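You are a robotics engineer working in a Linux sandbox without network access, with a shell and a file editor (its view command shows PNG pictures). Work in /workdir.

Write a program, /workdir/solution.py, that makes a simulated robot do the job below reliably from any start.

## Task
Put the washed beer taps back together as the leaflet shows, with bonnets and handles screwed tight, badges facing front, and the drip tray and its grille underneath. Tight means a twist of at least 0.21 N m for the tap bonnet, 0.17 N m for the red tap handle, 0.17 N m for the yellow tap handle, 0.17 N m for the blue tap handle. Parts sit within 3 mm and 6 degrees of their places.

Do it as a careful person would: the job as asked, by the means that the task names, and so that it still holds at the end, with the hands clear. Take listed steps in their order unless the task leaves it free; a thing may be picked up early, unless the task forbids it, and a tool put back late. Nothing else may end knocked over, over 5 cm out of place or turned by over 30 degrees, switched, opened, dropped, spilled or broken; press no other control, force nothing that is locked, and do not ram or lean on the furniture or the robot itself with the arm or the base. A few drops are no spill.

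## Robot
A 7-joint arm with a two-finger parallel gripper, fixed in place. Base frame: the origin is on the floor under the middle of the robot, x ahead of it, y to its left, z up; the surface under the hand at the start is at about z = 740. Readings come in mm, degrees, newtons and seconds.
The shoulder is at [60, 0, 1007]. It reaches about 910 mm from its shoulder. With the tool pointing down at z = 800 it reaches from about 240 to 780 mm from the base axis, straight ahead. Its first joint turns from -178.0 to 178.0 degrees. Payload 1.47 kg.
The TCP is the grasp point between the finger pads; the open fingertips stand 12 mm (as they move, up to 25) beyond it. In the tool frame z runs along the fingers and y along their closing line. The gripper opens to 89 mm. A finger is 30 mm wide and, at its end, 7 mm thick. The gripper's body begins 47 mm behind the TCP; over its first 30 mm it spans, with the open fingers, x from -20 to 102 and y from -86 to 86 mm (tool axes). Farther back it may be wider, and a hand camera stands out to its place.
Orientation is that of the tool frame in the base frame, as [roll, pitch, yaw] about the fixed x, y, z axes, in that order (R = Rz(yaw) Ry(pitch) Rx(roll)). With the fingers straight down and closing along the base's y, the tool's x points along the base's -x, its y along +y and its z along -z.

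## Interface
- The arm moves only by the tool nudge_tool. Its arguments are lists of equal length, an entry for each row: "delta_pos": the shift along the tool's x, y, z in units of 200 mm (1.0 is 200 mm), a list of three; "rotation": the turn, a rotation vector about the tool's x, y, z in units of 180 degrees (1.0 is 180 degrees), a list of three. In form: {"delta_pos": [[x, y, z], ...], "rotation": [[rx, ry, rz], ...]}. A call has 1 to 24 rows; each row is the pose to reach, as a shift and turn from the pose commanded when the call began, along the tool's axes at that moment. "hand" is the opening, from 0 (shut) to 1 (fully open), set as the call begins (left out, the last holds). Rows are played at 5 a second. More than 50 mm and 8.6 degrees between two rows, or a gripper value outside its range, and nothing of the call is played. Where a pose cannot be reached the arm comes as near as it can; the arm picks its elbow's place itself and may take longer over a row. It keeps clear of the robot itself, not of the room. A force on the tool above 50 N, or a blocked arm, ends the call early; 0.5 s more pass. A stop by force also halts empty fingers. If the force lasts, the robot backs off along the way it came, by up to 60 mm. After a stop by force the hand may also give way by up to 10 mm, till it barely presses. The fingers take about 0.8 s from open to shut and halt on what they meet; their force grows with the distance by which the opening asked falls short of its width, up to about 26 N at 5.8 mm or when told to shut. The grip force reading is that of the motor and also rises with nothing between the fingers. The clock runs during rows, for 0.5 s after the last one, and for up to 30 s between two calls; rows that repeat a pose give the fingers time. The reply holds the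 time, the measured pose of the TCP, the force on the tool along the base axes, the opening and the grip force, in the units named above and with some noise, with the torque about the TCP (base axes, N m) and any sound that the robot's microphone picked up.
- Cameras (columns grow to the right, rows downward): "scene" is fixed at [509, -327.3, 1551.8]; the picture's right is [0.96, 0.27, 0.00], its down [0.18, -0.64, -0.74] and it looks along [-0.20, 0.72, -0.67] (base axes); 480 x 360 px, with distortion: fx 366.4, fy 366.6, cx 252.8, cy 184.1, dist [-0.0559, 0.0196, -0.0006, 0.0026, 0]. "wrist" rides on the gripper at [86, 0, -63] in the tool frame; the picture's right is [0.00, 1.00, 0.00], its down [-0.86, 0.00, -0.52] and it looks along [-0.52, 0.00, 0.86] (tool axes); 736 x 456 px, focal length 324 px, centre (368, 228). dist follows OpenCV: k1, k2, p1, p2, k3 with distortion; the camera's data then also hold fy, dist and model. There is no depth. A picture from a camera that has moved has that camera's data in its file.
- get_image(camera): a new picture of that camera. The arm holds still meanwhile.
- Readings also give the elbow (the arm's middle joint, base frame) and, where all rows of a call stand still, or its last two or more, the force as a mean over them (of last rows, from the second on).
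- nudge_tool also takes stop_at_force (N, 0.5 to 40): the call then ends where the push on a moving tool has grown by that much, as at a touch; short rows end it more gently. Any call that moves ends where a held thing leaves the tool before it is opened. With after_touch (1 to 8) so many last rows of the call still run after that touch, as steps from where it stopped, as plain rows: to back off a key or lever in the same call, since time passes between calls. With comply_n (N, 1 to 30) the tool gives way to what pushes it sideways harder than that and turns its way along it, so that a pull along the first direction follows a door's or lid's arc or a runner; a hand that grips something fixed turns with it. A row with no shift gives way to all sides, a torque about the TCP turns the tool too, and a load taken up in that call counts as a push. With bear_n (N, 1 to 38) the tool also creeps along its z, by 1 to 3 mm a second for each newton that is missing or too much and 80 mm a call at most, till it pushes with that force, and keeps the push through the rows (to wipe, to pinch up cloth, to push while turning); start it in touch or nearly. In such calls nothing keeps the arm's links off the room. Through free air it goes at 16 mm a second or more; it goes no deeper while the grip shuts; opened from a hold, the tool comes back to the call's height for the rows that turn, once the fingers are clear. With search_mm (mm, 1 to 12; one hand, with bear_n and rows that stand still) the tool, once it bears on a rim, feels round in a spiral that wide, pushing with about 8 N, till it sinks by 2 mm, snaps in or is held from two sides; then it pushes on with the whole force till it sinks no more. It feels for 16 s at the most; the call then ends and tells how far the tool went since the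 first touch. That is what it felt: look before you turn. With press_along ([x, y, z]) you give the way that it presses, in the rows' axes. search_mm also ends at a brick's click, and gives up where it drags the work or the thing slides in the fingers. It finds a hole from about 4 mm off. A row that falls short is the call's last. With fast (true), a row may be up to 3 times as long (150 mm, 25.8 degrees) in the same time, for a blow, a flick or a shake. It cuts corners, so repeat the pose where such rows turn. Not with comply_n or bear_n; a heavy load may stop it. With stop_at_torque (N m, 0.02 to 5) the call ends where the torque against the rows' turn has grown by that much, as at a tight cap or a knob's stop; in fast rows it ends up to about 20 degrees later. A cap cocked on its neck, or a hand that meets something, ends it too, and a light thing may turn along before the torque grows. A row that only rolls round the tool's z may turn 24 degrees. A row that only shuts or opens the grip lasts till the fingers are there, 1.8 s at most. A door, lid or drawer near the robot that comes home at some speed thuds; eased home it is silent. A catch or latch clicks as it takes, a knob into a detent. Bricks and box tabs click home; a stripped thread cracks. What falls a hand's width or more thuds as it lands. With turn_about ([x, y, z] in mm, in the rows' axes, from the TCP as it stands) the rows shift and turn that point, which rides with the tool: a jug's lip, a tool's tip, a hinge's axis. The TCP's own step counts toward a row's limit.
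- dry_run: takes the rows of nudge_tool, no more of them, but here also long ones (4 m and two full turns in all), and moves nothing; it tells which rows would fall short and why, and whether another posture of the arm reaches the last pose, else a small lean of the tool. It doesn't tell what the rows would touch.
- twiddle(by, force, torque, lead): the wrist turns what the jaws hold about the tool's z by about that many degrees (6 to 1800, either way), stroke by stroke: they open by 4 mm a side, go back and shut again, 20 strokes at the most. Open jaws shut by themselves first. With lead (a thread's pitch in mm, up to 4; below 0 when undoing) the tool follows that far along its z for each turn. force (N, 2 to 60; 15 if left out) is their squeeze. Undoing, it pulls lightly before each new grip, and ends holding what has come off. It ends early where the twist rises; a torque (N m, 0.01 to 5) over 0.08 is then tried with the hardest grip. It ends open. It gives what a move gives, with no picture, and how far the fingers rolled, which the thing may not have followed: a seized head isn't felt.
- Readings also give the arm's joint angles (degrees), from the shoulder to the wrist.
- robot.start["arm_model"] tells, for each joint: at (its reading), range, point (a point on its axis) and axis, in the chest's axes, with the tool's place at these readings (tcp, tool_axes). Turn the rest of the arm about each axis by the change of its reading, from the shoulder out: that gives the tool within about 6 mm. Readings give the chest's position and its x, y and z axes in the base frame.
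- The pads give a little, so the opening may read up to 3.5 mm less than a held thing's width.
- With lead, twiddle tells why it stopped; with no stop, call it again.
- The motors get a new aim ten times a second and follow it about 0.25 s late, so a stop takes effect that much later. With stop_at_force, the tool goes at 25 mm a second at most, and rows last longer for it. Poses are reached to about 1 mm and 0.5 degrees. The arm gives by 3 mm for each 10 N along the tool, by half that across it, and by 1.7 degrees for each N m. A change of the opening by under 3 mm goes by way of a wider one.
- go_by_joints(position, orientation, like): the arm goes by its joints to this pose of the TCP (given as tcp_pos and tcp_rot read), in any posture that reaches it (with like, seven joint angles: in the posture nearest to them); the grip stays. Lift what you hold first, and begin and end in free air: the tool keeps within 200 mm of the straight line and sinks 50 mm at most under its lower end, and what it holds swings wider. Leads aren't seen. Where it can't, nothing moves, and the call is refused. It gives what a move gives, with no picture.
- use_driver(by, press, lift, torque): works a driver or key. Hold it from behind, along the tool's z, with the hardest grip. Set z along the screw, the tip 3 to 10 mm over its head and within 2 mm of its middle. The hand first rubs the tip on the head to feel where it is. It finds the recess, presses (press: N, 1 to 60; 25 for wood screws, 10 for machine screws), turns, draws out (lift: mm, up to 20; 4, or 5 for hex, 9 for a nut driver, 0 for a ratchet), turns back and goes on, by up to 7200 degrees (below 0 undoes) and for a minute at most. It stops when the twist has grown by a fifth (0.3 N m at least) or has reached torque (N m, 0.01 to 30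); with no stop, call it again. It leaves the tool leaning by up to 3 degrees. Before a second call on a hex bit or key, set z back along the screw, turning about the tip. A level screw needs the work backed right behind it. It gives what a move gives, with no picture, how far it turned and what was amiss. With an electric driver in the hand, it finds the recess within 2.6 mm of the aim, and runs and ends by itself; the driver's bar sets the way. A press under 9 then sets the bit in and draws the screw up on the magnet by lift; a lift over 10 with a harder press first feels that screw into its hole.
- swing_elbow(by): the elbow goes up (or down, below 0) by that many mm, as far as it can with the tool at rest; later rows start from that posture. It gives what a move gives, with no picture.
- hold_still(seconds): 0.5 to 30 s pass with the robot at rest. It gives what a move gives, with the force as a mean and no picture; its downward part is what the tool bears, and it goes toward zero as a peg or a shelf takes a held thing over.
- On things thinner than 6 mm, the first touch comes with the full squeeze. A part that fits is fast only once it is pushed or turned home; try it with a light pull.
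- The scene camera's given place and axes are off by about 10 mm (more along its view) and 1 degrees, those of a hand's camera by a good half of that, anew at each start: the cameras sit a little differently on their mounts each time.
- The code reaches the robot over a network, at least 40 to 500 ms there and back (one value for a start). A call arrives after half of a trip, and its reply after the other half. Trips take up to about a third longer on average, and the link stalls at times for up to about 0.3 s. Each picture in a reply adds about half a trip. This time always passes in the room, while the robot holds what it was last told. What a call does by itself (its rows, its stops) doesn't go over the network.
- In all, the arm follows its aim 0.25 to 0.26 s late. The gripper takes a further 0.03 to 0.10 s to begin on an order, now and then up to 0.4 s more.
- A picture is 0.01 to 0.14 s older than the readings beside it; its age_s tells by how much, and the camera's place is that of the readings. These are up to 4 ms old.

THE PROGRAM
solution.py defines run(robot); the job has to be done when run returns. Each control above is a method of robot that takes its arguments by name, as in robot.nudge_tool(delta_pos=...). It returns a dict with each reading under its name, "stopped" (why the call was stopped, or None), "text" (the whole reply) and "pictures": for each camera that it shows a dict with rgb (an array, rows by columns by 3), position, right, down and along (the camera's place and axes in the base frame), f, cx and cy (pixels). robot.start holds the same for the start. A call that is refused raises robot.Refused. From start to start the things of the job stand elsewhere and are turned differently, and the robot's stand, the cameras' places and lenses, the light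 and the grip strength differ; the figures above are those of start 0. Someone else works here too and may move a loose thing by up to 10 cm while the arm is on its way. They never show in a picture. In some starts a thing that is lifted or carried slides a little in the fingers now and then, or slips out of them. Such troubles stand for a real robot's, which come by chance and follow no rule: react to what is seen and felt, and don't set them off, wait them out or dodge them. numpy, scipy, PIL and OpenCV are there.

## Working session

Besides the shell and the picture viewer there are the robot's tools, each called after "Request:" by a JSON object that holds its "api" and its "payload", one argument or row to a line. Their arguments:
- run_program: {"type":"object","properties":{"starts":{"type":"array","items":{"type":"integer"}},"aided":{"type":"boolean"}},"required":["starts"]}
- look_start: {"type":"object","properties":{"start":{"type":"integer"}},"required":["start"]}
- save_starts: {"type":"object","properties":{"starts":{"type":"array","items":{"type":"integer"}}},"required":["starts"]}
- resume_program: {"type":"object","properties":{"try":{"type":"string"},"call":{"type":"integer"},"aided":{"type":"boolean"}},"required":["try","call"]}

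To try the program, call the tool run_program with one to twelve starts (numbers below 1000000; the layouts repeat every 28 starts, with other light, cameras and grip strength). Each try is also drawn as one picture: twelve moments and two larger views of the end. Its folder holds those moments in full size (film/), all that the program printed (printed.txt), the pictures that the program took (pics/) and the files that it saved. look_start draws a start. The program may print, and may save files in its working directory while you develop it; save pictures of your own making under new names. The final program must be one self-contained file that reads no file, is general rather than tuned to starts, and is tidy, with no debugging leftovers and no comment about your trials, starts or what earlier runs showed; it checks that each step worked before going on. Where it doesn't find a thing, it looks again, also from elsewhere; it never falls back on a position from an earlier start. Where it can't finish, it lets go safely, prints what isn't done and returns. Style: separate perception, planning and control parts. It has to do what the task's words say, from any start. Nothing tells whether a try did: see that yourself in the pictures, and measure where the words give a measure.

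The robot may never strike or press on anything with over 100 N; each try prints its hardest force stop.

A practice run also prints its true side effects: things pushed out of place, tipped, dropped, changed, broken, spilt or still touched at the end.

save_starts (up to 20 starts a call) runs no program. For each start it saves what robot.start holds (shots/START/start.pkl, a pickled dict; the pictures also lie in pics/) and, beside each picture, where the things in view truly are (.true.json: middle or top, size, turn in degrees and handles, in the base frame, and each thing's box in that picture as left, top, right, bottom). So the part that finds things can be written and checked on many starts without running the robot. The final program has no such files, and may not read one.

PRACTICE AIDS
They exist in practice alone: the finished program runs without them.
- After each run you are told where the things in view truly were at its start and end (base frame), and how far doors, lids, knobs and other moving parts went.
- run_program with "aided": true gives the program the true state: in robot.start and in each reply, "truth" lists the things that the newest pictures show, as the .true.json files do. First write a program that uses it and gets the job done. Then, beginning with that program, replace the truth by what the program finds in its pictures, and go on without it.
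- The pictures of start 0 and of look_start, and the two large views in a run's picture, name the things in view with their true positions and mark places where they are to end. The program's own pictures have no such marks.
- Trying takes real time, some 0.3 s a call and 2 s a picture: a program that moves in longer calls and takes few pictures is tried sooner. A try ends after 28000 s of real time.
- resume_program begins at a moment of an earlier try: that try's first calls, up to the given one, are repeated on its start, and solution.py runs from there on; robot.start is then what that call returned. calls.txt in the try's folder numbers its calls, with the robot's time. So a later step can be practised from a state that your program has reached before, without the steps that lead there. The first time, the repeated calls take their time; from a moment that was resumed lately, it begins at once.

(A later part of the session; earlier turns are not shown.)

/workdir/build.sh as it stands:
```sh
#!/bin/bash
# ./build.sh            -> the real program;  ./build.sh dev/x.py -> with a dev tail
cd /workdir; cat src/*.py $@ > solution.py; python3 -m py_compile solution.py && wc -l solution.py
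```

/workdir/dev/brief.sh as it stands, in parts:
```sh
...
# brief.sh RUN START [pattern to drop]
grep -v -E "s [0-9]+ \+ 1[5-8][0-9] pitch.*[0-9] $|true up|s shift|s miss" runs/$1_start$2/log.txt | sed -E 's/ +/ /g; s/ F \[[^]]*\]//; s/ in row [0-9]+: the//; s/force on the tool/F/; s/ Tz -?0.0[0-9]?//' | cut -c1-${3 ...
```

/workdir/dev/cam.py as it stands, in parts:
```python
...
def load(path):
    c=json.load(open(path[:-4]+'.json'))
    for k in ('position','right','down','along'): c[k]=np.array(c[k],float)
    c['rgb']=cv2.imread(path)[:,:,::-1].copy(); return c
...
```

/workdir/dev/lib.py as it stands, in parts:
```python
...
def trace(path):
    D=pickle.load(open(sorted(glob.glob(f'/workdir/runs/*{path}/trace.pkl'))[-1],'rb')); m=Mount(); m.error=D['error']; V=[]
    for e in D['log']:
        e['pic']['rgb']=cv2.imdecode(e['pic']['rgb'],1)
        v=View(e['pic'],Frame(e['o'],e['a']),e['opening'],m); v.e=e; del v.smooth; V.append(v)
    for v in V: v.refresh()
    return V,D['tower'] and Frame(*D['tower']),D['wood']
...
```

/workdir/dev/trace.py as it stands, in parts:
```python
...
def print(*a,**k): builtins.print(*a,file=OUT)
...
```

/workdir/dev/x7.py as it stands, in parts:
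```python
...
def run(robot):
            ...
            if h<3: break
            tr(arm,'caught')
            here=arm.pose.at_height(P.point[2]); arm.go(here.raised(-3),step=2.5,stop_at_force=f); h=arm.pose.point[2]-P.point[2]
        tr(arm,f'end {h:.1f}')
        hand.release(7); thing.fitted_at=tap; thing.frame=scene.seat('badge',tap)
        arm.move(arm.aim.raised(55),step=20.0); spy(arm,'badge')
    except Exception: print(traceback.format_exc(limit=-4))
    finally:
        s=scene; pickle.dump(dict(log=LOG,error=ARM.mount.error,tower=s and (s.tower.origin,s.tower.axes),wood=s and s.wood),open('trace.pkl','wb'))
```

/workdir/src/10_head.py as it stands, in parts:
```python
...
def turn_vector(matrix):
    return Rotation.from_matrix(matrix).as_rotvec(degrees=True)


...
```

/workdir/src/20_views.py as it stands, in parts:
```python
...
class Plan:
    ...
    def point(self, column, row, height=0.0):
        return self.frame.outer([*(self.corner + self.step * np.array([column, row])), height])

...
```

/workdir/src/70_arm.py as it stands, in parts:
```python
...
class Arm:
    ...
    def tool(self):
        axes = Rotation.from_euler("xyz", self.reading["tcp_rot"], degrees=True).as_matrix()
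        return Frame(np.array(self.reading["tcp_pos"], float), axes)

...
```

Request:
{"api": "run_program", "payload": {
  "starts": [1,21,121,124,135,138],
  "aided": true
}}

```text
start 1: the program ran to its end; ended at 125 s after 66 calls; force stops 0; side effects: none; picture: runs/029_start1/film.png
truly, at the start (base frame, mm): ball washer middle [387.0, 207.0, 745.0], turned 84.0 degrees; seal ring middle [405.0, 263.0, 744.0], turned 82.0 degrees; brass collar middle [580.0, 231.0, 746.0], turned 139.0 degrees; red badge middle [171.0, 641.0, 785.0], turned -45.0 degrees; ball washer middle [563.0, 450.0, 745.0], turned 120.0 degrees; seal ring middle [454.0, 184.0, 744.0], turned -59.0 degrees; brass collar middle [522.0, 518.0, 746.0], turned 24.0 degrees; yellow badge middle [228.0, 698.0, 785.0], turned -45.0 degrees; ball washer middle [445.0, 87.0, 745.0], turned 97.0 degrees; seal ring middle [150.0, 500.0, 744.0], turned 168.0 degrees; brass collar middle [647.0, 249.0, 746.0], turned -130.0 degrees; blue badge middle [115.0, 585.0, 785.0], turned -45.0 degrees; drip tray middle [266.0, 351.0, 752.0], turned -51.0 degrees; drip grille middle [664.0, 332.0, 751.0], turned -45.0 degrees; tap bonnet middle [521.0, 337.0, 755.0], turned 147.0 degrees; red tap handle middle [282.0, 641.0, 796.0], turned 134.0 degrees
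truly, at the end (base frame, mm): ball washer middle [387.0, 207.0, 745.0], turned 84.0 degrees; seal ring middle [405.0, 263.0, 744.0], turned 82.0 degrees; brass collar middle [580.0, 231.0, 746.0], turned 139.0 degrees; red badge middle [240.0, 345.0, 763.0], turned -47.0 degrees; ball washer middle [563.0, 450.0, 745.0], turned 120.0 degrees; seal ring middle [454.0, 184.0, 744.0], turned -59.0 degrees; brass collar middle [522.0, 518.0, 746.0], turned 24.0 degrees; yellow badge middle [431.0, 524.0, 993.0], turned -45.0 degrees; ball washer middle [445.0, 87.0, 745.0], turned 97.0 degrees; seal ring middle [150.0, 500.0, 744.0], turned 168.0 degrees; brass collar middle [647.0, 249.0, 746.0], turned -130.0 degrees; blue badge middle [114.0, 584.0, 785.0], turned -45.0 degrees; drip tray middle [266.0, 351.0, 752.0], turned -51.0 degrees; drip grille middle [664.0, 332.0, 751.0], turned -45.0 degrees; tap bonnet middle [521.0, 337.0, 755.0], turned 147.0 degrees; red tap handle middle [282.0, 641.0, 796.0], turned 134.0 degrees

start 21: the program ran to its end; ended at 186 s after 103 calls; force stops 0; side effects: none; picture: runs/029_start21/film.png
truly, at the start (base frame, mm): ball washer middle [254.0, -405.0, 745.0], turned 25.0 degrees; seal ring middle [200.0, -519.0, 744.0], turned -17.0 degrees; brass collar middle [390.0, -274.0, 746.0], turned -29.0 degrees; red badge middle [704.0, -4.0, 785.0], turned -140.0 degrees; ball washer middle [365.0, -573.0, 745.0], turned -108.0 degrees; seal ring middle [284.0, -312.0, 744.0], turned 33.0 degrees; brass collar middle [339.0, -240.0, 746.0], turned -31.0 degrees; yellow badge middle [755.0, -66.0, 785.0], turned -140.0 degrees; ball washer middle [317.0, -426.0, 745.0], turned 170.0 degrees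; seal ring middle [317.0, -548.0, 744.0], turned 51.0 degrees; brass collar middle [629.0, -444.0, 746.0], turned 73.0 degrees; blue badge middle [652.0, 57.0, 785.0], turned -140.0 degrees; drip tray middle [503.0, -152.0, 752.0], turned -138.0 degrees; drip grille middle [508.0, -543.0, 751.0], turned -128.0 degrees; tap bonnet middle [401.0, -386.0, 755.0], turned 16.0 degrees; red tap handle middle [700.0, -127.0, 796.0], turned 45.0 degrees
truly, at the end (base frame, mm): ball washer middle [254.0, -405.0, 745.0], turned 25.0 degrees; seal ring middle [200.0, -519.0, 744.0], turned -17.0 degrees; brass collar middle [390.0, -274.0, 746.0], turned -29.0 degrees; red badge middle [683.0, -271.0, 993.0], turned -135.0 degrees; ball washer middle [365.0, -573.0, 745.0], turned -108.0 degrees; seal ring middle [284.0, -312.0, 744.0], turned 33.0 degrees; brass collar middle [339.0, -240.0, 746.0], turned -31.0 degrees; yellow badge middle [629.0, -326.0, 993.0], turned -135.0 degrees; ball washer middle [317.0, -426.0, 745.0], turned 170.0 degrees; seal ring middle [317.0, -548.0, 744.0], turned 51.0 degrees; brass collar middle [629.0, -444.0, 746.0], turned 73.0 degrees; blue badge middle [576.0, -379.0, 993.0], turned -135.0 degrees; drip tray middle [503.0, -152.0, 752.0], turned -138.0 degrees; drip grille middle [508.0, -543.0, 751.0], turned -128.0 degrees; tap bonnet middle [401.0, -386.0, 755.0], turned 16.0 degrees; red tap handle middle [700.0, -127.0, 796.0], turned 45.0 degrees

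start 121: the program ran to its end; ended at 160 s after 93 calls; force stops 0; side effects: none; picture: runs/029_start121/film.png
truly, at the start (base frame, mm): ball washer middle [603.0, -153.0, 745.0], turned 63.0 degrees; seal ring middle [473.0, -233.0, 744.0], turned 18.0 degrees; brass collar middle [544.0, -201.0, 746.0], turned 69.0 degrees; red badge middle [575.0, 326.0, 785.0], turned -88.0 degrees; ball washer middle [700.0, -400.0, 745.0], turned 71.0 degrees; seal ring middle [509.0, -281.0, 744.0], turned 148.0 degrees; brass collar middle [479.0, -358.0, 746.0], turned 40.0 degrees; yellow badge middle [655.0, 329.0, 785.0], turned -88.0 degrees; ball washer middle [478.0, -173.0, 745.0], turned -135.0 degrees; seal ring middle [560.0, -150.0, 744.0], turned -78.0 degrees; brass collar middle [545.0, -367.0, 746.0], turned 95.0 degrees; blue badge middle [495.0, 323.0, 785.0], turned -88.0 degrees; drip tray middle [459.0, -28.0, 752.0], turned -92.0 degrees; drip grille middle [786.0, -231.0, 751.0], turned -94.0 degrees; tap bonnet middle [666.0, -165.0, 755.0], turned 67.0 degrees; red tap handle middle [527.0, 192.0, 796.0], turned 129.0 degrees
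truly, at the end (base frame, mm): ball washer middle [603.0, -153.0, 745.0], turned 63.0 degrees; seal ring middle [473.0, -233.0, 744.0], turned 18.0 degrees; brass collar middle [544.0, -201.0, 746.0], turned 69.0 degrees; red badge middle [725.0, 92.0, 993.0], turned -90.0 degrees; ball washer middle [700.0, -400.0, 745.0], turned 71.0 degrees; seal ring middle [509.0, -281.0, 744.0], turned 148.0 degrees; brass collar middle [479.0, -358.0, 746.0], turned 40.0 degrees; yellow badge middle [725.0, 16.0, 993.0], turned -90.0 degrees; ball washer middle [478.0, -173.0, 745.0], turned -135.0 degrees; seal ring middle [560.0, -150.0, 744.0], turned -78.0 degrees; brass collar middle [545.0, -367.0, 746.0], turned 95.0 degrees; blue badge middle [725.0, -60.0, 993.0], turned -90.0 degrees; drip tray middle [459.0, -28.0, 752.0], turned -92.0 degrees; drip grille middle [786.0, -231.0, 751.0], turned -94.0 degrees; tap bonnet middle [666.0, -165.0, 755.0], turned 67.0 degrees; red tap handle middle [527.0, 192.0, 796.0], turned 129.0 degrees

start 124: the program ran to its end; ended at 172 s after 106 calls; force stops 0; side effects: none; picture: runs/029_start124/film.png
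truly, at the start (base frame, mm): ball washer middle [364.0, 304.0, 745.0], turned 135.0 degrees; seal ring middle [551.0, 110.0, 744.0], turned 7.0 degrees; brass collar middle [434.0, 182.0, 746.0], turned -141.0 degrees; red badge middle [78.0, 639.0, 785.0], turned -35.0 degrees; ball washer middle [123.0, 303.0, 745.0], turned 137.0 degrees; brass collar middle [317.0, 232.0, 746.0], turned -176.0 degrees; yellow badge middle [123.0, 705.0, 785.0], turned -35.0 degrees; ball washer middle [513.0, 183.0, 745.0], turned 29.0 degrees; seal ring middle [567.0, 175.0, 744.0], turned -5.0 degrees; brass collar middle [358.0, 135.0, 746.0], turned -23.0 degrees; blue badge middle [32.0, 574.0, 785.0], turned -35.0 degrees; drip tray middle [208.0, 354.0, 752.0], turned -54.0 degrees; drip grille middle [607.0, 346.0, 751.0], turned -61.0 degrees; tap bonnet middle [411.0, 347.0, 755.0], turned 130.0 degrees; red tap handle middle [145.0, 554.0, 796.0], turned 147.0 degrees; tap bonnet middle [403.0, 249.0, 755.0], turned 150.0 degrees
truly, at the end (base frame, mm): ball washer middle [364.0, 304.0, 745.0], turned 135.0 degrees; seal ring middle [551.0, 110.0, 744.0], turned 7.0 degrees; brass collar middle [434.0, 182.0, 746.0], turned -141.0 degrees; red badge middle [307.0, 577.0, 993.0], turned -45.0 degrees; ball washer middle [123.0, 303.0, 745.0], turned 137.0 degrees; seal ring middle [442.0, 557.0, 744.0], turned -100.0 degrees; brass collar middle [317.0, 232.0, 746.0], turned -176.0 degrees; yellow badge middle [361.0, 523.0, 993.0], turned -45.0 degrees; ball washer middle [513.0, 183.0, 745.0], turned 29.0 degrees; seal ring middle [567.0, 175.0, 744.0], turned -5.0 degrees; brass collar middle [358.0, 135.0, 746.0], turned -23.0 degrees; blue badge middle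 [415.0, 469.0, 993.0], turned -45.0 degrees; drip tray middle [208.0, 354.0, 752.0], turned -54.0 degrees; drip grille middle [607.0, 346.0, 751.0], turned -61.0 degrees; tap bonnet middle [411.0, 347.0, 755.0], turned 130.0 degrees; red tap handle middle [145.0, 554.0, 796.0], turned 147.0 degrees

start 135: the program ran to its end; ended at 177 s after 93 calls; force stops 0; side effects: none; picture: runs/029_start135/film.png
truly, at the start (base frame, mm): ball washer middle [61.0, -623.0, 745.0], turned -54.0 degrees; seal ring middle [284.0, -555.0, 744.0], turned 42.0 degrees; brass collar middle [304.0, -518.0, 746.0], turned 66.0 degrees; red badge middle [641.0, -192.0, 785.0], turned -134.0 degrees; ball washer middle [236.0, -599.0, 745.0], turned -48.0 degrees; seal ring middle [128.0, -691.0, 744.0], turned 159.0 degrees; brass collar middle [341.0, -578.0, 746.0], turned -47.0 degrees; yellow badge middle [698.0, -247.0, 785.0], turned -134.0 degrees; ball washer middle [183.0, -640.0, 745.0], turned -125.0 degrees; seal ring middle [217.0, -517.0, 744.0], turned 110.0 degrees; blue badge middle [583.0, -136.0, 785.0], turned -134.0 degrees; drip tray middle [396.0, -370.0, 752.0], turned -144.0 degrees; drip grille middle [376.0, -778.0, 751.0], turned -134.0 degrees; tap bonnet middle [398.0, -596.0, 755.0], turned 41.0 degrees; red tap handle middle [556.0, -287.0, 796.0], turned 50.0 degrees; tap bonnet middle [281.0, -632.0, 755.0], turned 71.0 degrees
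truly, at the end (base frame, mm): ball washer middle [61.0, -623.0, 745.0], turned -54.0 degrees; seal ring middle [284.0, -555.0, 744.0], turned 42.0 degrees; brass collar middle [304.0, -518.0, 746.0], turned 66.0 degrees; red badge middle [612.0, -484.0, 993.0], turned -135.0 degrees; ball washer middle [236.0, -599.0, 745.0], turned -48.0 degrees; seal ring middle [128.0, -691.0, 744.0], turned 159.0 degrees; brass collar middle [341.0, -578.0, 746.0], turned -47.0 degrees; yellow badge middle [559.0, -537.0, 993.0], turned -135.0 degrees; ball washer middle [183.0, -640.0, 745.0], turned -125.0 degrees; seal ring middle [217.0, -517.0, 744.0], turned 110.0 degrees; brass collar middle [657.0, -559.0, 746.0], turned 90.0 degrees; blue badge middle [505.0, -592.0, 993.0], turned -135.0 degrees; drip tray middle [396.0, -370.0, 752.0], turned -144.0 degrees; drip grille middle [376.0, -778.0, 751.0], turned -134.0 degrees; tap bonnet middle [398.0, -596.0, 755.0], turned 41.0 degrees; red tap handle middle [556.0, -287.0, 796.0], turned 50.0 degrees

start 138: the program ran to its end; ended at 220 s after 104 calls; force stops 0; side effects: none; picture: runs/029_start138/film.png
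truly, at the start (base frame, mm): ball washer middle [495.0, -85.0, 745.0], turned -140.0 degrees; seal ring middle [404.0, 163.0, 744.0], turned 114.0 degrees; brass collar middle [679.0, -234.0, 746.0], turned 59.0 degrees; red badge middle [690.0, 479.0, 785.0], turned -90.0 degrees; ball washer middle [500.0, -156.0, 745.0], turned 133.0 degrees; seal ring middle [441.0, -185.0, 744.0], turned 55.0 degrees; brass collar middle [539.0, -105.0, 746.0], turned 29.0 degrees; yellow badge middle [770.0, 479.0, 785.0], turned -90.0 degrees; ball washer middle [436.0, -36.0, 745.0], turned 12.0 degrees; seal ring middle [493.0, -236.0, 744.0], turned 94.0 degrees; brass collar middle [560.0, -149.0, 746.0], turned -77.0 degrees; blue badge middle [610.0, 478.0, 785.0], turned -90.0 degrees; drip tray middle [485.0, 182.0, 752.0], turned -93.0 degrees; drip grille middle [758.0, -147.0, 751.0], turned -93.0 degrees; tap bonnet middle [569.0, 11.0, 755.0], turned 60.0 degrees; red tap handle middle [616.0, 337.0, 796.0], turned 88.0 degrees
truly, at the end (base frame, mm): ball washer middle [495.0, -85.0, 745.0], turned -140.0 degrees; seal ring middle [404.0, 163.0, 744.0], turned 114.0 degrees; brass collar middle [679.0, -234.0, 746.0], turned 59.0 degrees; red badge middle [725.0, 241.0, 993.0], turned -90.0 degrees; ball washer middle [500.0, -156.0, 745.0], turned 133.0 degrees; seal ring middle [441.0, -185.0, 744.0], turned 55.0 degrees; brass collar middle [539.0, -105.0, 746.0], turned 29.0 degrees; yellow badge middle [725.0, 166.0, 993.0], turned -90.0 degrees; ball washer middle [436.0, -36.0, 745.0], turned 12.0 degrees; seal ring middle [493.0, -236.0, 744.0], turned 94.0 degrees; brass collar middle [560.0, -149.0, 746.0], turned -77.0 degrees; blue badge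 middle [725.0, 89.0, 993.0], turned -90.0 degrees; drip tray middle [485.0, 182.0, 752.0], turned -93.0 degrees; drip grille middle [758.0, -147.0, 751.0], turned -93.0 degrees; tap bonnet middle [569.0, 11.0, 755.0], turned 60.0 degrees; red tap handle middle [616.0, 337.0, 796.0], turned 88.0 degrees
```

```bash
cd /workdir; for s in 1 21 121 124 135 138; do echo "=== $s"; sed -E 's/ +/ /g; s/ F \[[^]]*\]//; s/ in row [0-9]+: the//; s/force on the tool/F/; s/ Tz -?0.0[0-9]?//; s/\[[0-9]+\] [0-9]+s //' runs/029_start$s/log.txt | grep -v -E "^tower|true up|^shift" | awk '/in hand off/{sub(/ tilt.*/,""); sub(/ in hand off /,""); o=$0; next} /^badge/{printf "\n%s", $0; next} {gsub(/\[\([-0-9.]*, /,"t"); gsub(/\)\]/,""); printf " |%s%s", $0,o; o=""}' | cut -c1-700; echo; done
```

```text
=== 1

badge yellow | miss (tool) [ 1.9 -0.2 1.9] pitch -30.000000000004494 rot [-0.1 0.1 0. ] | open t0 w 67.9 0.1  | shut t0 w 57.4 25.2 [ 0.3 -0.1 -1. ] | lift18 t0 w 57.4 25.1 [ 0.3 0.5 -1. ] | lift60 t0 w 57.4 24.5 [-0.2 -0.5 -1. ] | aside t0 w 57.4 24.6 [ 0.3 -0.2 -1.5] | entry t0 w 57.4 24.8 [ 0.3 0.2 -1. ] | h 0.1 off [1.3 0.5 0.1] w 57.4 25.1  | end 0.1 t1 w 57.4 25.1 [ 0.4 0.3 -0.8] | spy [([431.0, 524.0, 993.0], -45.0, 0
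badge red | miss (tool) [ 1.9 -0.4 1.2] pitch -40.00000000000487 rot [-0.2 0. -0.1] | open t0 w 67.9 0.0  | shut t0 w 57.9 24.7 [ 0.4 -0.3 -1. ] | lift18 t0 w 57.9 24.9 [ 0.2 -0.1 -0.7] | lift60 t0 w 57.9 24.5 [ 0.5 0.5 -1.3] | SOUND 125s heard: thud |Traceback (most recent call last): | File "solution.py", line 1775, in go | if not self.play(rows[:count], opening, **options): | ~~~~~~~~~^^^^^^^^^^^^^^^^^^^^^^^^^^^^^^^^^^ | File "solution.py", line 2340, in play | try: return _play(self,*a,**k) | ~~~~~^^^^^^^^^^^^^ | File "solution.py", line 1746, in play | return self.check(done and "bear_n" not in options) | ~~~~~~~~~~^^^^^^^^^^^^^^^^^^^^^^^^^^^^^^^^^^ | File "solution.py", line 1753, in c

=== 21

badge red | miss (tool) [-2. -2.5 -0.7] pitch -30.000000000002053 rot [0.4 0. 0. ] | open t0 w 68.3 0.1  | shut t3 w 57.7 27.6 [-0.3 0.8 -2.2] | lift18 t3 w 57.7 27.2 [-0.3 0.1 -1.7] | lift60 t3 w 57.7 27.1 [ 0.4 0.8 -1.9] | aside t3 w 57.7 27.9 [ 0. 0.7 -1.8] | entry t3 w 57.7 27.3 [-0.2 0.8 -1.6] | h -0.2 off [-0.1 1.6 -0.2] w 57.7 27.6  | end -0.2 t3 w 57.7 27.6 [-0.4 0.2 -1.3] | spy [([683.0, -271.0, 993.0], -135.0, 0
badge blue | miss (tool) [-2.1 -2.2 -0.4] pitch -30.00000000000208 rot [ 0.3 -0.1 -0.1] | open t0 w 67.8 0.1  | shut t0 w 57.9 27.1 [ 0.3 0.1 -0.7] | lift18 t1 w 57.9 27.6 [ 0.5 0.1 -0.5] | lift60 t1 w 57.9 27.9 [ 0.9 0.3 -0.5] | aside t1 w 57.9 27.4 [ 0.9 0.2 -0.2] | entry t1 w 57.9 27.2 [ 1.2 -0.4 -0.5] | h 13.4 off [ 0.2 3.4 13.4] w 57.9 27.7 F  | caught t2 w 57.9 27.7 F [ 0.9 -0.1 -1. ] | h 13.4 off [ 0.1 3.4 13.4] w 57.9 27.7 F  | caught t2 w 57.9 27.7 F [ 1. -0.2 -1. ] | h -0.2 off [-0.1 0.5 -0.2] w 57.9 27.5  | end -0.2 t1 w 57.9 27.5 [ 0.2 0.3 -0.9] | spy [([576.0, -379.0, 993.0], -135.0, 0
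badge yellow | miss (tool) [-0.6 0.9 -2.1] pitch -30.00000000000203 rot [ 0.3 -0.2 -0.3] | open t0 w 68.3 0.0  | shut t0 w 58.2 28.3 [-0.5 0.4 -1.2] | lift18 t0 w 58.2 27.3 [-0.1 -0.1 -1.4] | lift60 t0 w 58.2 27.7 [-0.6 -0.6 -1.1] | aside t0 w 58.2 28.2 [-0.5 -0. -1.9] | entry t0 w 58.2 28.3 [ 0. 0. -1.5] | h -0.1 off [-0.5 -1.1 -0.1] w 58.2 28.2  | end -0.1 t1 w 58.2 28.2 [-0.6 -0.2 -1.3] | spy [([629.0, -326.0, 993.0], -135.0, 0

=== 121

badge red | miss (tool) [ 0.3 -0.3 -0.6] pitch -29.999999999999865 rot [ 0.2 0.1 -0.2] | open t0 w 68.0 0.1  | shut t0 w 58.1 21.9 [-0.5 0.6 -0.9] | lift18 t0 w 58.1 21.3 [-0. 0.2 -0.5] | lift60 t0 w 58.1 21.8 [ 0.3 -0.3 -0.4] | aside t0 w 58.1 21.6 [-0.4 0.3 -1.2] | entry t0 w 58.1 22.0 [-0.4 0.3 -0.5] | h 0.0 off [0. 0. 0.] w 58.1 21.6  | end 0.0 t0 w 58.1 21.6 [-0.2 -0.4 -0.7] | spy [([725.0, 92.0, 993.0], -90.0, 0
badge blue | miss (tool) [ 0.2 -0.7 -0.8] pitch -29.99999999999984 rot [ 0.2 0.1 -0.1] | open t0 w 68.3 0.1  | shut t0 w 58.1 22.0 [-0.2 -0.3 -0.7] | lift18 t0 w 58.1 21.1 [ 0.5 -0.4 -1.1] | lift60 t0 w 58.1 21.9 [ 0.2 0.1 -0.8] | aside t0 w 58.1 21.7 [-0.2 -0.4 -1. ] | entry t0 w 58.1 21.4 [ 0.3 -0.4 -1.1] | h -0.2 off [ 0.1 0. -0.2] w 58.1 21.7  | end -0.2 t0 w 58.1 21.7 [-0.2 -0.4 -0.9] | spy [([725.0, -60.0, 993.0], -90.0, 0
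badge yellow | miss (tool) [ 0.4 -0.7 -0.9] pitch -19.999999999999915 rot [ 0.1 0.2 -0.2] | open t0 w 68.5 0.0  | shut t1 w 57.7 22.0 [-0.3 0.4 -0.7] | lift18 t1 w 57.7 22.0 [-0.4 0.4 -1. ] | lift60 t1 w 57.7 21.9 [-0.7 0.1 -0.7] | aside t1 w 57.7 21.7 [-0.5 -0.3 -1.2] | entry t1 w 57.7 21.9 [-0.2 0.2 -1.4] | h -0.2 off [ 0.3 0.7 -0.2] w 57.7 21.5  | end -0.2 t1 w 57.7 21.5 [-0.4 0.3 -0.9] | spy [([725.0, 16.0, 993.0], -90.0, 0

=== 124

badge red | miss (tool) [-0.7 0.8 0.9] pitch -29.999999999996227 rot [ 0.1 0.1 -0.1] | open t0 w 67.8 0.0  | shut t1 w 58.0 27.8 [-0.1 -0.3 0.1] | lift18 t1 w 58.0 28.0 [ 0. -0.3 0.2] | lift60 t1 w 58.0 27.7 [-0.4 -0.1 0. ] | aside t0 w 58.0 27.6 [ 0.2 -0.5 0.1] | entry t0 w 58.0 27.8 [ 0.2 0.4 -0.1] | h 0.2 off [ 0.4 -0.5 0.2] w 58.0 28.2  | end 0.2 t0 w 58.0 28.2 [-0.2 -0.8 0.3] | spy [([307.0, 577.0, 993.0], -45.0, 0
badge blue | miss (tool) [-0.9 0. 1. ] pitch -29.999999999996174 rot [-0. -0.1 -0.2] | open t0 w 67.9 0.1  | shut t0 w 57.6 27.8 [0. 0. 0.1] | lift18 t0 w 57.6 27.5 [ 0.4 -0.3 0.7] | lift60 t0 w 57.6 27.8 [ 0.5 -0.1 0.9] | aside t1 w 57.6 27.1 [ 0.6 -0.3 -0.2] | entry t1 w 57.6 26.6 [-0.2 0.2 -0.1] | h 11.0 off [ 0.7 -0.5 11. ] w 57.6 27.5 F  | caught t0 w 57.6 27.5 F [-0.3 0.1 -0.1] | h 10.9 off [ 0.9 -0.5 10.9] w 57.6 27.9 F  | caught t1 w 57.6 27.9 F [-0.5 0.1 -0.2] | h 10.8 off [ 0.9 -0.2 10.8] w 57.6 27.2 F  | caught t1 w 57.6 27.2 F [-0.5 0.3 -0.3] | h 11.0 off [ 1.8 -0.4 11. ] w 57.2 26.3 F  | caught t2 w 57.2 26.3 F [ 0.2 0.1 -0.8] | h 10.8 off [ 1.9 0.1 10.8] w 57.2 26.5 F  | caught
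badge yellow | miss (tool) [-2.4 0.1 -2.2] pitch -29.99999999999475 rot [ 0.1 -0.6 0.1] | open t0 w 67.4 0.0  | shut t0 w 58.1 27.5 [ 0.7 -0. 0.4] | lift18 t0 w 58.1 28.0 [ 0.9 -0.1 0.4] | lift60 t0 w 58.1 27.5 [ 0.6 0. -0. ] | aside t0 w 58.1 27.5 [ 0.2 -0.1 0.1] | entry t0 w 58.1 27.6 [0.8 0.4 0.4] | h 0.2 off [-1.4 -0.1 0.2] w 58.1 27.6  | end 0.2 t1 w 58.1 27.6 [0.2 0. 0.5] | spy [([361.0, 523.0, 993.0], -45.0, 0

=== 135

badge red | miss (tool) [ 1.4 0.8 -0.2] pitch -19.99999999999788 rot [-0. 0.1 0.1] | open t0 w 67.9 0.0  | shut t0 w 58.2 21.3 [-0.4 0.3 -0.5] | lift18 t0 w 58.2 21.7 [ 0.4 0.3 -0.5] | lift60 t0 w 58.2 21.5 [ 0.4 0.3 -0.6] | aside t0 w 58.2 21.6 [ 0. -0.1 -1.1] | entry t0 w 58.2 22.0 [-0.1 0.3 -0.6] | h 0.1 off [ 1. -0.2 0.1] w 58.2 21.2  | end 0.1 t0 w 58.2 21.2 [-0. -0.4 -0.2] | spy [([612.0, -484.0, 993.0], -135.0, 0
badge blue | miss (tool) [ 2.3 0.3 -0.3] pitch -19.999999999997613 rot [-0. 0.2 -0.2] | open t0 w 68.4 0.1  | shut t0 w 58.2 22.2 [ 0.1 -0.1 -0.3] | lift18 t0 w 58.2 21.8 [-0.2 -0. -0.3] | lift60 t0 w 58.2 21.8 [-1. -0.4 -0.3] | aside t0 w 58.2 22.7 [-0.7 0.2 -0.6] | entry t0 w 58.2 22.1 [-0.3 0.3 -0.5] | h -0.2 off [ 1.3 -0.7 -0.2] w 58.2 21.7  | end -0.2 t1 w 58.2 21.7 [-0.4 -0.1 -0.7] | spy [([505.0, -592.0, 993.0], -135.0, 0
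badge yellow | miss (tool) [ 2. 0.2 -0.7] pitch -19.999999999997648 rot [-0. 0.1 0. ] | open t0 w 68.4 0.1  | shut t0 w 57.9 21.7 [-0.4 0.5 -0.5] | lift18 t0 w 57.9 21.6 [-0.8 -0.1 0. ] | lift60 t0 w 57.9 21.8 [-0.2 -0. -0.5] | aside t0 w 57.9 21.9 [ 0. -0.1 -0.1] | entry t0 w 57.9 21.8 [-0.5 0.2 -1. ] | h -0.2 off [ 0.6 0. -0.2] w 57.9 21.6  | end -0.2 t0 w 57.9 21.6 [-0.4 -0.5 -0.7] | spy [([559.0, -537.0, 993.0], -135.0, 0

=== 138

badge red | miss (tool) [ 1. 0.1 -0.3] pitch -29.999999999997627 rot [-0. 0. 0.] | open t0 w 68.0 0.1  | shut t0 w 58.1 21.5 [-0.2 0. -1.8] | lift18 t0 w 58.1 20.7 [ 0.1 -0.4 -0.9] | lift60 t0 w 58.1 20.8 [ 0.8 0.2 -0.7] | aside t0 w 58.1 20.6 [ 0.3 0.2 -1.9] | entry t0 w 58.1 20.5 [ 0.4 -0. -1.7] | h 0.0 off [ 0.2 -0.5 0. ] w 58.1 20.7  | end 0.0 t0 w 58.1 20.7 [ 0.4 0.3 -1.4] | spy [([725.0, 241.0, 993.0], -90.0, 0
badge yellow | miss (tool) [ 0.6 -0.2 -0.1] pitch -25.658906273253596 rot [ 0.2 -0. 0.4] | open t0 w 68.5 0.0  | shut t0 w 57.6 20.4 [-0.4 -0.2 -1.2] | lift18 t0 w 57.6 20.2 [-0.1 -0.6 -1.3] | lift60 t0 w 57.6 20.9 [-0.7 -0.1 -0.8] | aside t0 w 57.6 20.6 [-0.1 0.3 -1.5] | entry t0 w 57.6 20.9 [ 0.3 -0.6 -1.5] | h 0.6 off [ 0.5 -0.4 0.6] w 57.6 21.3  | end 0.6 t0 w 57.6 21.3 [-0.2 -0. -1.2] | spy [([725.0, 166.0, 993.0], -90.0, 0
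badge blue | miss (tool) [ 1.4 -0.9 -0.1] pitch -29.99999999999765 rot [ 0.1 -0.2 0.4] | open t0 w 68.0 0.1  | shut t0 w 57.6 21.4 [ 0.5 0.5 -1.4] | lift18 t1 w 57.6 20.4 [ 0.2 -0.4 -1.6] | lift60 t1 w 57.6 20.9 [ 0.6 -0.2 -1.9] | aside t3 w 57.6 20.4 [-0.3 0.2 -2.1] | entry t3 w 57.6 20.6 [-0.3 0.9 -2.4] | h 10.1 off [ 0.6 1.6 10.1] w 57.6 20.5 F  | caught t3 w 57.6 20.5 F [-0. 0.5 -2.6] | h 10.0 off [ 1.1 1.7 10. ] w 57.6 20.5 F  | caught t3 w 57.6 20.5 F [-0.6 0.6 -3. ] | h 10.1 off [ 1.1 1.5 10.1] w 57.6 20.7 F  | caught t3 w 57.6 20.7 F [-0.4 0.4 -2.9] | h 9.6 off [1.8 1.5 9.6] w 57.6 21.0 F  | caught t3 w 57.6 21.0 F [-0.2 0.4 -3.2] | h 6.7 off [3. 1.8 6.7] Tz -0.14 w 57.6 20.0 F  | ca
```

```bash
cd /workdir; head -30 runs/029_start21/calls.txt | cut -c1-200; cat >> dev/trace.py <<'EOF'
CALLS=[]
def _wrap(name):
    f=getattr(Arm,name)
    def g(self,*a,**k):
        before=self.aim; r0=self.reading
        try: return f(self,*a,**k)
        finally:
            if self.reading is not r0:
                want=a[0][-1] if name=='play' else self.aim
                CALLS.append((name,self.reading['time_s'],before.point.copy(),want.point.copy(),want.axes,self.tool.origin,self.tool.axes,self.reading['stopped'],len(a[0]) if name=='play' else 0,sorted(k),self.reading['joint angles'],self.reading['force']))
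    setattr(Arm,name,g)
for _n in ('play','raise_elbow'): _wrap(_n)
import atexit
_dump=pickle.dump
def dump(o,f): o['calls']=CALLS; _dump(o,f)
EOF
sed -i 's/pickle.dump(dict(log/dump(dict(log/' dev/trace.py dev/x7.py; ./build.sh dev/trace.py dev/x7.py
```

```text
1 5.8 s go_by_joints
2 7.2 s nudge_tool
3 8.5 s nudge_tool
4 9.7 s nudge_tool
5 10.8 s nudge_tool
6 10.9 s get_image
7 14.0 s nudge_tool
8 14.1 s get_image
9 18.4 s nudge_tool
10 18.6 s get_image
11 22.1 s nudge_tool
12 22.2 s get_image
13 24.7 s nudge_tool
14 24.9 s get_image
15 27.2 s nudge_tool
16 27.4 s get_image
17 31.1 s nudge_tool
18 31.2 s get_image
19 35.2 s nudge_tool
20 35.3 s get_image
21 38.7 s nudge_tool
22 38.9 s get_image
23 41.8 s nudge_tool
24 41.9 s get_image
25 44.7 s nudge_tool
26 44.8 s get_image
27 49.2 s nudge_tool
28 49.3 s get_image
29 52.5 s nudge_tool
30 52.6 s get_image
2419 solution.py
```

Request:
{"api": "run_program", "payload": {
  "starts": [21,135],
  "aided": true
}}

```text
start 21: the program ran to its end; ended at 179 s after 98 calls; force stops 0; side effects: none; picture: runs/030_start21/film.png
truly, at the start (base frame, mm): ball washer middle [254.0, -405.0, 745.0], turned 25.0 degrees; seal ring middle [200.0, -519.0, 744.0], turned -17.0 degrees; brass collar middle [390.0, -274.0, 746.0], turned -29.0 degrees; red badge middle [704.0, -4.0, 785.0], turned -140.0 degrees; ball washer middle [365.0, -573.0, 745.0], turned -108.0 degrees; seal ring middle [284.0, -312.0, 744.0], turned 33.0 degrees; brass collar middle [339.0, -240.0, 746.0], turned -31.0 degrees; yellow badge middle [755.0, -66.0, 785.0], turned -140.0 degrees; ball washer middle [317.0, -426.0, 745.0], turned 170.0 degrees; seal ring middle [317.0, -548.0, 744.0], turned 51.0 degrees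; brass collar middle [629.0, -444.0, 746.0], turned 73.0 degrees; blue badge middle [652.0, 57.0, 785.0], turned -140.0 degrees; drip tray middle [503.0, -152.0, 752.0], turned -138.0 degrees; drip grille middle [508.0, -543.0, 751.0], turned -128.0 degrees; tap bonnet middle [401.0, -386.0, 755.0], turned 16.0 degrees; red tap handle middle [700.0, -127.0, 796.0], turned 45.0 degrees
truly, at the end (base frame, mm): ball washer middle [254.0, -405.0, 745.0], turned 25.0 degrees; seal ring middle [200.0, -519.0, 744.0], turned -17.0 degrees; brass collar middle [390.0, -274.0, 746.0], turned -29.0 degrees; red badge middle [683.0, -272.0, 993.0], turned -135.0 degrees; ball washer middle [365.0, -573.0, 745.0], turned -108.0 degrees; seal ring middle [284.0, -312.0, 744.0], turned 33.0 degrees; brass collar middle [339.0, -240.0, 746.0], turned -31.0 degrees; yellow badge middle [629.0, -325.0, 993.0], turned -135.0 degrees; ball washer middle [317.0, -426.0, 745.0], turned 170.0 degrees; seal ring middle [317.0, -548.0, 744.0], turned 51.0 degrees; brass collar middle [629.0, -444.0, 746.0], turned 73.0 degrees; blue badge middle [576.0, -379.0, 993.0], turned -137.0 degrees; drip tray middle [503.0, -152.0, 752.0], turned -138.0 degrees; drip grille middle [508.0, -543.0, 751.0], turned -128.0 degrees; tap bonnet middle [401.0, -386.0, 755.0], turned 16.0 degrees; red tap handle middle [700.0, -127.0, 796.0], turned 45.0 degrees

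start 135: the program ran to its end; ended at 179 s after 95 calls; force stops 0; side effects: none; picture: runs/030_start135/film.png
truly, at the start (base frame, mm): ball washer middle [61.0, -623.0, 745.0], turned -54.0 degrees; seal ring middle [284.0, -555.0, 744.0], turned 42.0 degrees; brass collar middle [304.0, -518.0, 746.0], turned 66.0 degrees; red badge middle [641.0, -192.0, 785.0], turned -134.0 degrees; ball washer middle [236.0, -599.0, 745.0], turned -48.0 degrees; seal ring middle [128.0, -691.0, 744.0], turned 159.0 degrees; brass collar middle [341.0, -578.0, 746.0], turned -47.0 degrees; yellow badge middle [698.0, -247.0, 785.0], turned -134.0 degrees; ball washer middle [183.0, -640.0, 745.0], turned -125.0 degrees; seal ring middle [217.0, -517.0, 744.0], turned 110.0 degrees; blue badge middle [583.0, -136.0, 785.0], turned -134.0 degrees; drip tray middle [396.0, -370.0, 752.0], turned -144.0 degrees; drip grille middle [376.0, -778.0, 751.0], turned -134.0 degrees; tap bonnet middle [398.0, -596.0, 755.0], turned 41.0 degrees; red tap handle middle [556.0, -287.0, 796.0], turned 50.0 degrees; tap bonnet middle [281.0, -632.0, 755.0], turned 71.0 degrees
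truly, at the end (base frame, mm): ball washer middle [61.0, -623.0, 745.0], turned -54.0 degrees; seal ring middle [284.0, -555.0, 744.0], turned 42.0 degrees; brass collar middle [304.0, -518.0, 746.0], turned 66.0 degrees; red badge middle [613.0, -484.0, 993.0], turned -134.0 degrees; ball washer middle [236.0, -599.0, 745.0], turned -48.0 degrees; seal ring middle [128.0, -691.0, 744.0], turned 159.0 degrees; brass collar middle [341.0, -578.0, 746.0], turned -47.0 degrees; yellow badge middle [559.0, -537.0, 993.0], turned -135.0 degrees; ball washer middle [183.0, -640.0, 745.0], turned -125.0 degrees; seal ring middle [217.0, -517.0, 744.0], turned 110.0 degrees; brass collar middle [657.0, -559.0, 746.0], turned 90.0 degrees; blue badge middle [505.0, -591.0, 993.0], turned -135.0 degrees; drip tray middle [396.0, -370.0, 752.0], turned -144.0 degrees; drip grille middle [376.0, -778.0, 751.0], turned -134.0 degrees; tap bonnet middle [398.0, -596.0, 755.0], turned 41.0 degrees; red tap handle middle [556.0, -287.0, 796.0], turned 50.0 degrees
```

```bash
cd /workdir; cat > dev/p31.py <<'EOF'
import sys; sys.path.insert(0,'dev')
from lib import *
np.set_printoptions(precision=1,suppress=True,floatmode='fixed',sign=' ')
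D=pickle.load(open(f'runs/{sys.argv[1]}/trace.pkl','rb'))
for name,t,b,w,wa,o,a,st,n,k,q,F in D['calls'][int(sys.argv[2]):int(sys.argv[3])]:
    print(f"{t:4.0f} {name[:4]} n{n:<2d} d{np.linalg.norm(w-b):4.0f}",o-w,turn_vector(a@wa.T),'S' if st else '', 'f' if 'stop_at_force' in k else '')
EOF
python3 dev/p31.py 030_start21 0 200; python3 dev/p31.py 030_start135 14 50
```

```text
   7 play n4  d   8 [ 0.3 -1.4 -0.2] [ 0.1  0.2 -0.0]  
   8 play n3  d   4 [ 0.8  0.4  0.4] [ 0.1  0.2 -0.0]  
  10 play n3  d   4 [ 0.4 -0.2  0.4] [ 0.1  0.2 -0.0]  
  11 play n2  d   1 [ 0.4 -0.2  0.5] [ 0.1  0.2 -0.0]  
  14 play n8  d 233 [-2.6 -1.0 -0.9] [-0.3 -0.1  0.1]  
  18 play n14 d 459 [-1.5 -1.5  0.2] [-0.1 -0.2  0.0]  
  22 play n9  d 173 [ 0.8 -1.2  0.9] [-0.1 -0.2  0.1]  
  24 play n9  d 198 [-0.8  0.1  1.9] [-0.3 -0.0 -0.0]  
  27 play n8  d  83 [-0.6 -0.2  0.1] [-0.1 -0.1 -0.0]  
  31 play n15 d 485 [-2.2  0.7 -1.3] [ 0.0  0.1  0.2]  
  35 play n16 d  70 [-0.5  0.1  0.8] [-0.2 -0.2  0.3]  
  38 play n13 d 174 [ 0.7  0.7  0.2] [-0.1 -0.0  0.1]  
  41 play n11 d 301 [-0.3  2.0  1.3] [-0.1 -0.0 -0.1]  
  44 play n10 d 272 [-0.3 -1.3 -1.1] [ 0.1 -0.3  0.0]  
  49 play n18 d 142 [-0.6  0.8 -0.3] [-0.2 -0.4 -0.0]  
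  52 play n12 d 349 [ 0.1  0.2  1.2] [-0.0 -0.2  0.0]  
  87 play n19 d 441 [ 2.6  0.6  1.0] [-0.2 -0.1 -0.0]  
  89 play n7  d 163 [ 1.6 -1.4  1.1] [-0.2 -0.1 -0.0]  
  90 play n2  d   1 [ 1.1 -1.1  1.2] [-0.2 -0.1 -0.1]  
  94 play n13 d  55 [ 0.4 -0.0  0.7] [-0.2 -0.1 -0.1]  f
  95 play n2  d   0 [ 0.3 -0.1  1.1] [-0.2 -0.1 -0.1]  
  97 play n3  d  18 [-0.1  0.7  1.1] [-0.2 -0.1 -0.1]  f
 100 play n6  d  42 [ 0.3  1.1  1.4] [-0.2 -0.1 -0.2]  f
 105 play n18 d 331 [ 0.8  0.3 -0.8] [-0.1 -0.2 -0.2]  
 107 play n3  d  55 [-0.0  2.2  0.0] [-0.1 -0.1 -0.3]  
 109 play n6  d  27 [ 0.4 -0.1  0.2] [-0.1 -0.1 -0.3]  f
 110 play n5  d   8 [-0.3 -0.4  3.2] [-0.2 -0.3 -0.2]  f
 112 play n2  d   0 [-0.5 -0.5  1.1] [-0.2 -0.3  0.2]  
 114 play n6  d  55 [-0.5  0.5  3.0] [-0.2 -0.3  0.2]  
 116 play n1  d  35 [ 2.2  0.9  2.6] [-0.2 -0.3  0.2]  
 120 play n14 d 368 [-0.8 -1.6  1.5] [-0.1 -0.2  0.1]  
 121 play n2  d   0 [-0.8 -1.6  1.5] [-0.1 -0.2  0.1]  
 124 play n13 d  55 [ 0.6 -0.5  1.2] [-0.1 -0.2  0.1]  f
 126 play n2  d   0 [ 0.6 -0.5  1.6] [-0.1 -0.2  0.1]  
 128 play n3  d  18 [-1.1  0.3  1.8] [-0.1 -0.2  0.1]  f
 131 play n6  d  42 [ 0.9 -0.4  1.7] [-0.1 -0.2  0.1]  f
 136 play n19 d 430 [ 1.4  1.8 -0.5] [-0.1 -0.5  0.0]  
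 138 play n3  d  55 [ 0.9  0.7  0.5] [-0.1 -0.1 -0.2]  
 140 play n6  d  27 [-0.1  0.1  0.2] [-0.3 -0.3 -0.2]  f
 142 play n5  d   8 [ 0.2  0.2  3.2] [-0.2 -0.2 -0.1]  f
 143 play n2  d   0 [ 0.3  0.5  1.6] [-0.2 -0.2 -0.1]  
 145 play n6  d  55 [ 0.5  1.5  0.9] [-0.2 -0.2 -0.1]  
 147 play n1  d  38 [ 1.5  3.0 -0.2] [-0.2 -0.3 -0.1]  
 151 play n18 d 417 [-0.7 -0.0  2.8] [-0.1 -0.3  0.1]  
 152 rais n0  d   0 [-0.9  0.1  2.8] [-0.1 -0.3  0.1]  
 154 play n2  d   1 [-0.6  0.5  2.7] [-0.1 -0.3 -0.3]  
 155 rais n0  d   0 [-0.6  0.5  2.7] [-0.1 -0.3 -0.3]  
 158 play n13 d  55 [ 1.3 -0.5  2.0] [-0.0 -0.3  0.2]  f
 160 play n2  d   0 [ 1.3 -0.4  2.5] [-0.0 -0.3  0.2]  
 161 play n3  d  18 [ 1.2  0.1  1.3] [-0.0 -0.3  0.2]  f
 164 play n6  d  42 [ 0.3  0.7  1.2] [-0.0 -0.3  0.2]  f
 169 play n15 d 302 [-0.1  0.1  0.2] [-0.1 -0.5 -0.1]  
 171 play n5  d  55 [-0.2  0.2 -0.5] [ 0.1 -0.2 -0.1]  
 173 play n6  d  27 [ 0.6 -0.1  0.6] [ 0.1 -0.1 -0.1]  f
 175 play n5  d   8 [ 0.2  0.3  2.9] [-0.2 -0.4 -0.1]  f
 176 play n2  d   0 [ 0.1  0.3  3.0] [-0.2 -0.5 -0.0]  
 178 play n6  d  55 [-0.6 -0.9  2.5] [-0.2 -0.5 -0.0]  
  81 play n19 d 511 [-1.4  0.8  0.0] [ 0.1  0.0 -0.2]  
  83 rais n0  d   0 [-1.2  1.4  0.6] [ 0.1  0.1  0.0]  
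  85 play n1  d  34 [-0.4  0.7  1.1] [ 0.2  0.1  0.0]  
  86 rais n0  d   0 [-0.2  0.5  1.3] [ 0.1  0.1 -0.0]  
  87 play n2  d  35 [ 0.0  0.4 -0.3] [ 0.1  0.1 -0.1]  
  90 play n13 d  55 [-0.3  0.5 -0.9] [ 0.2  0.2 -0.0]  f
  92 play n2  d   0 [-0.3  0.2 -0.1] [ 0.2  0.1 -0.1]  
  94 play n3  d  18 [-0.2  0.8 -0.2] [ 0.1  0.1 -0.0]  f
  97 play n6  d  42 [ 0.5  0.1 -0.1] [ 0.1  0.1 -0.0]  f
 102 play n18 d 352 [ 1.7 -0.0  1.4] [ 0.0  0.3  0.2]  
 105 play n7  d  55 [ 1.5  1.5 -0.4] [ 0.0  0.3  0.2]  
 107 play n6  d  27 [ 0.5  0.2 -0.4] [ 0.0  0.3  0.2]  f
 109 play n5  d   8 [ 0.5  0.2  2.8] [-0.1  0.1  0.2]  f
 111 play n2  d   0 [ 1.5  0.3  0.0] [-0.1  0.1  0.2]  
 112 play n6  d  55 [ 1.1  1.2 -0.6] [-0.1  0.1  0.2]  
 115 play n1  d  38 [ 0.3  1.0 -0.9] [-0.1  0.1  0.2]  
 118 play n12 d 390 [-2.4 -1.4 -2.3] [ 0.2  0.1 -0.0]  
 120 play n2  d   0 [-1.3 -1.1 -1.9] [ 0.2  0.1  0.1]  
 123 play n13 d  55 [ 0.2 -0.7 -0.3] [ 0.2  0.1  0.1]  f
 125 play n2  d   0 [ 0.3 -0.7  0.2] [ 0.1  0.0  0.1]  
 127 play n3  d  18 [ 0.4 -0.3 -0.8] [ 0.2  0.1  0.1]  f
 130 play n6  d  42 [-0.2 -0.2  0.0] [ 0.2  0.1  0.1]  f
 136 play n20 d 446 [ 2.8 -0.4 -0.7] [ 0.1  0.2  0.2]  
 137 rais n0  d   0 [ 2.6 -0.6 -0.2] [ 0.1  0.2  0.2]  
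 138 play n3  d  55 [ 1.0 -1.0 -1.8] [ 0.1  0.3  0.2]  
 141 play n6  d  27 [ 0.5 -0.8 -0.2] [ 0.2  0.4  0.2]  f
 142 play n5  d   8 [ 0.6 -0.3  2.9] [-0.1 -0.1  0.2]  f
 144 play n2  d   0 [ 0.6 -0.4 -0.8] [-0.0 -0.0  0.1]  
 146 play n6  d  55 [ 2.1  0.5 -0.3] [-0.0 -0.0  0.2]  
 148 play n1  d  35 [ 3.0 -0.7  0.4] [-0.0 -0.0  0.1]  
 153 play n19 d 438 [-0.3  0.1 -1.9] [ 0.1  0.1 -0.1]  
 155 play n2  d   0 [ 0.1 -0.4 -1.0] [ 0.1  0.1  0.1]  
 158 play n13 d  55 [ 0.5  0.3 -0.3] [ 0.1  0.1  0.1]  f
 160 play n2  d   0 [ 0.5  0.0  0.2] [ 0.1  0.0  0.0]  
 162 play n3  d  18 [ 0.2  1.0 -1.2] [ 0.1  0.1  0.1]  f
 165 play n6  d  42 [ 0.3  0.1 -0.3] [ 0.1  0.1  0.1]  f
```

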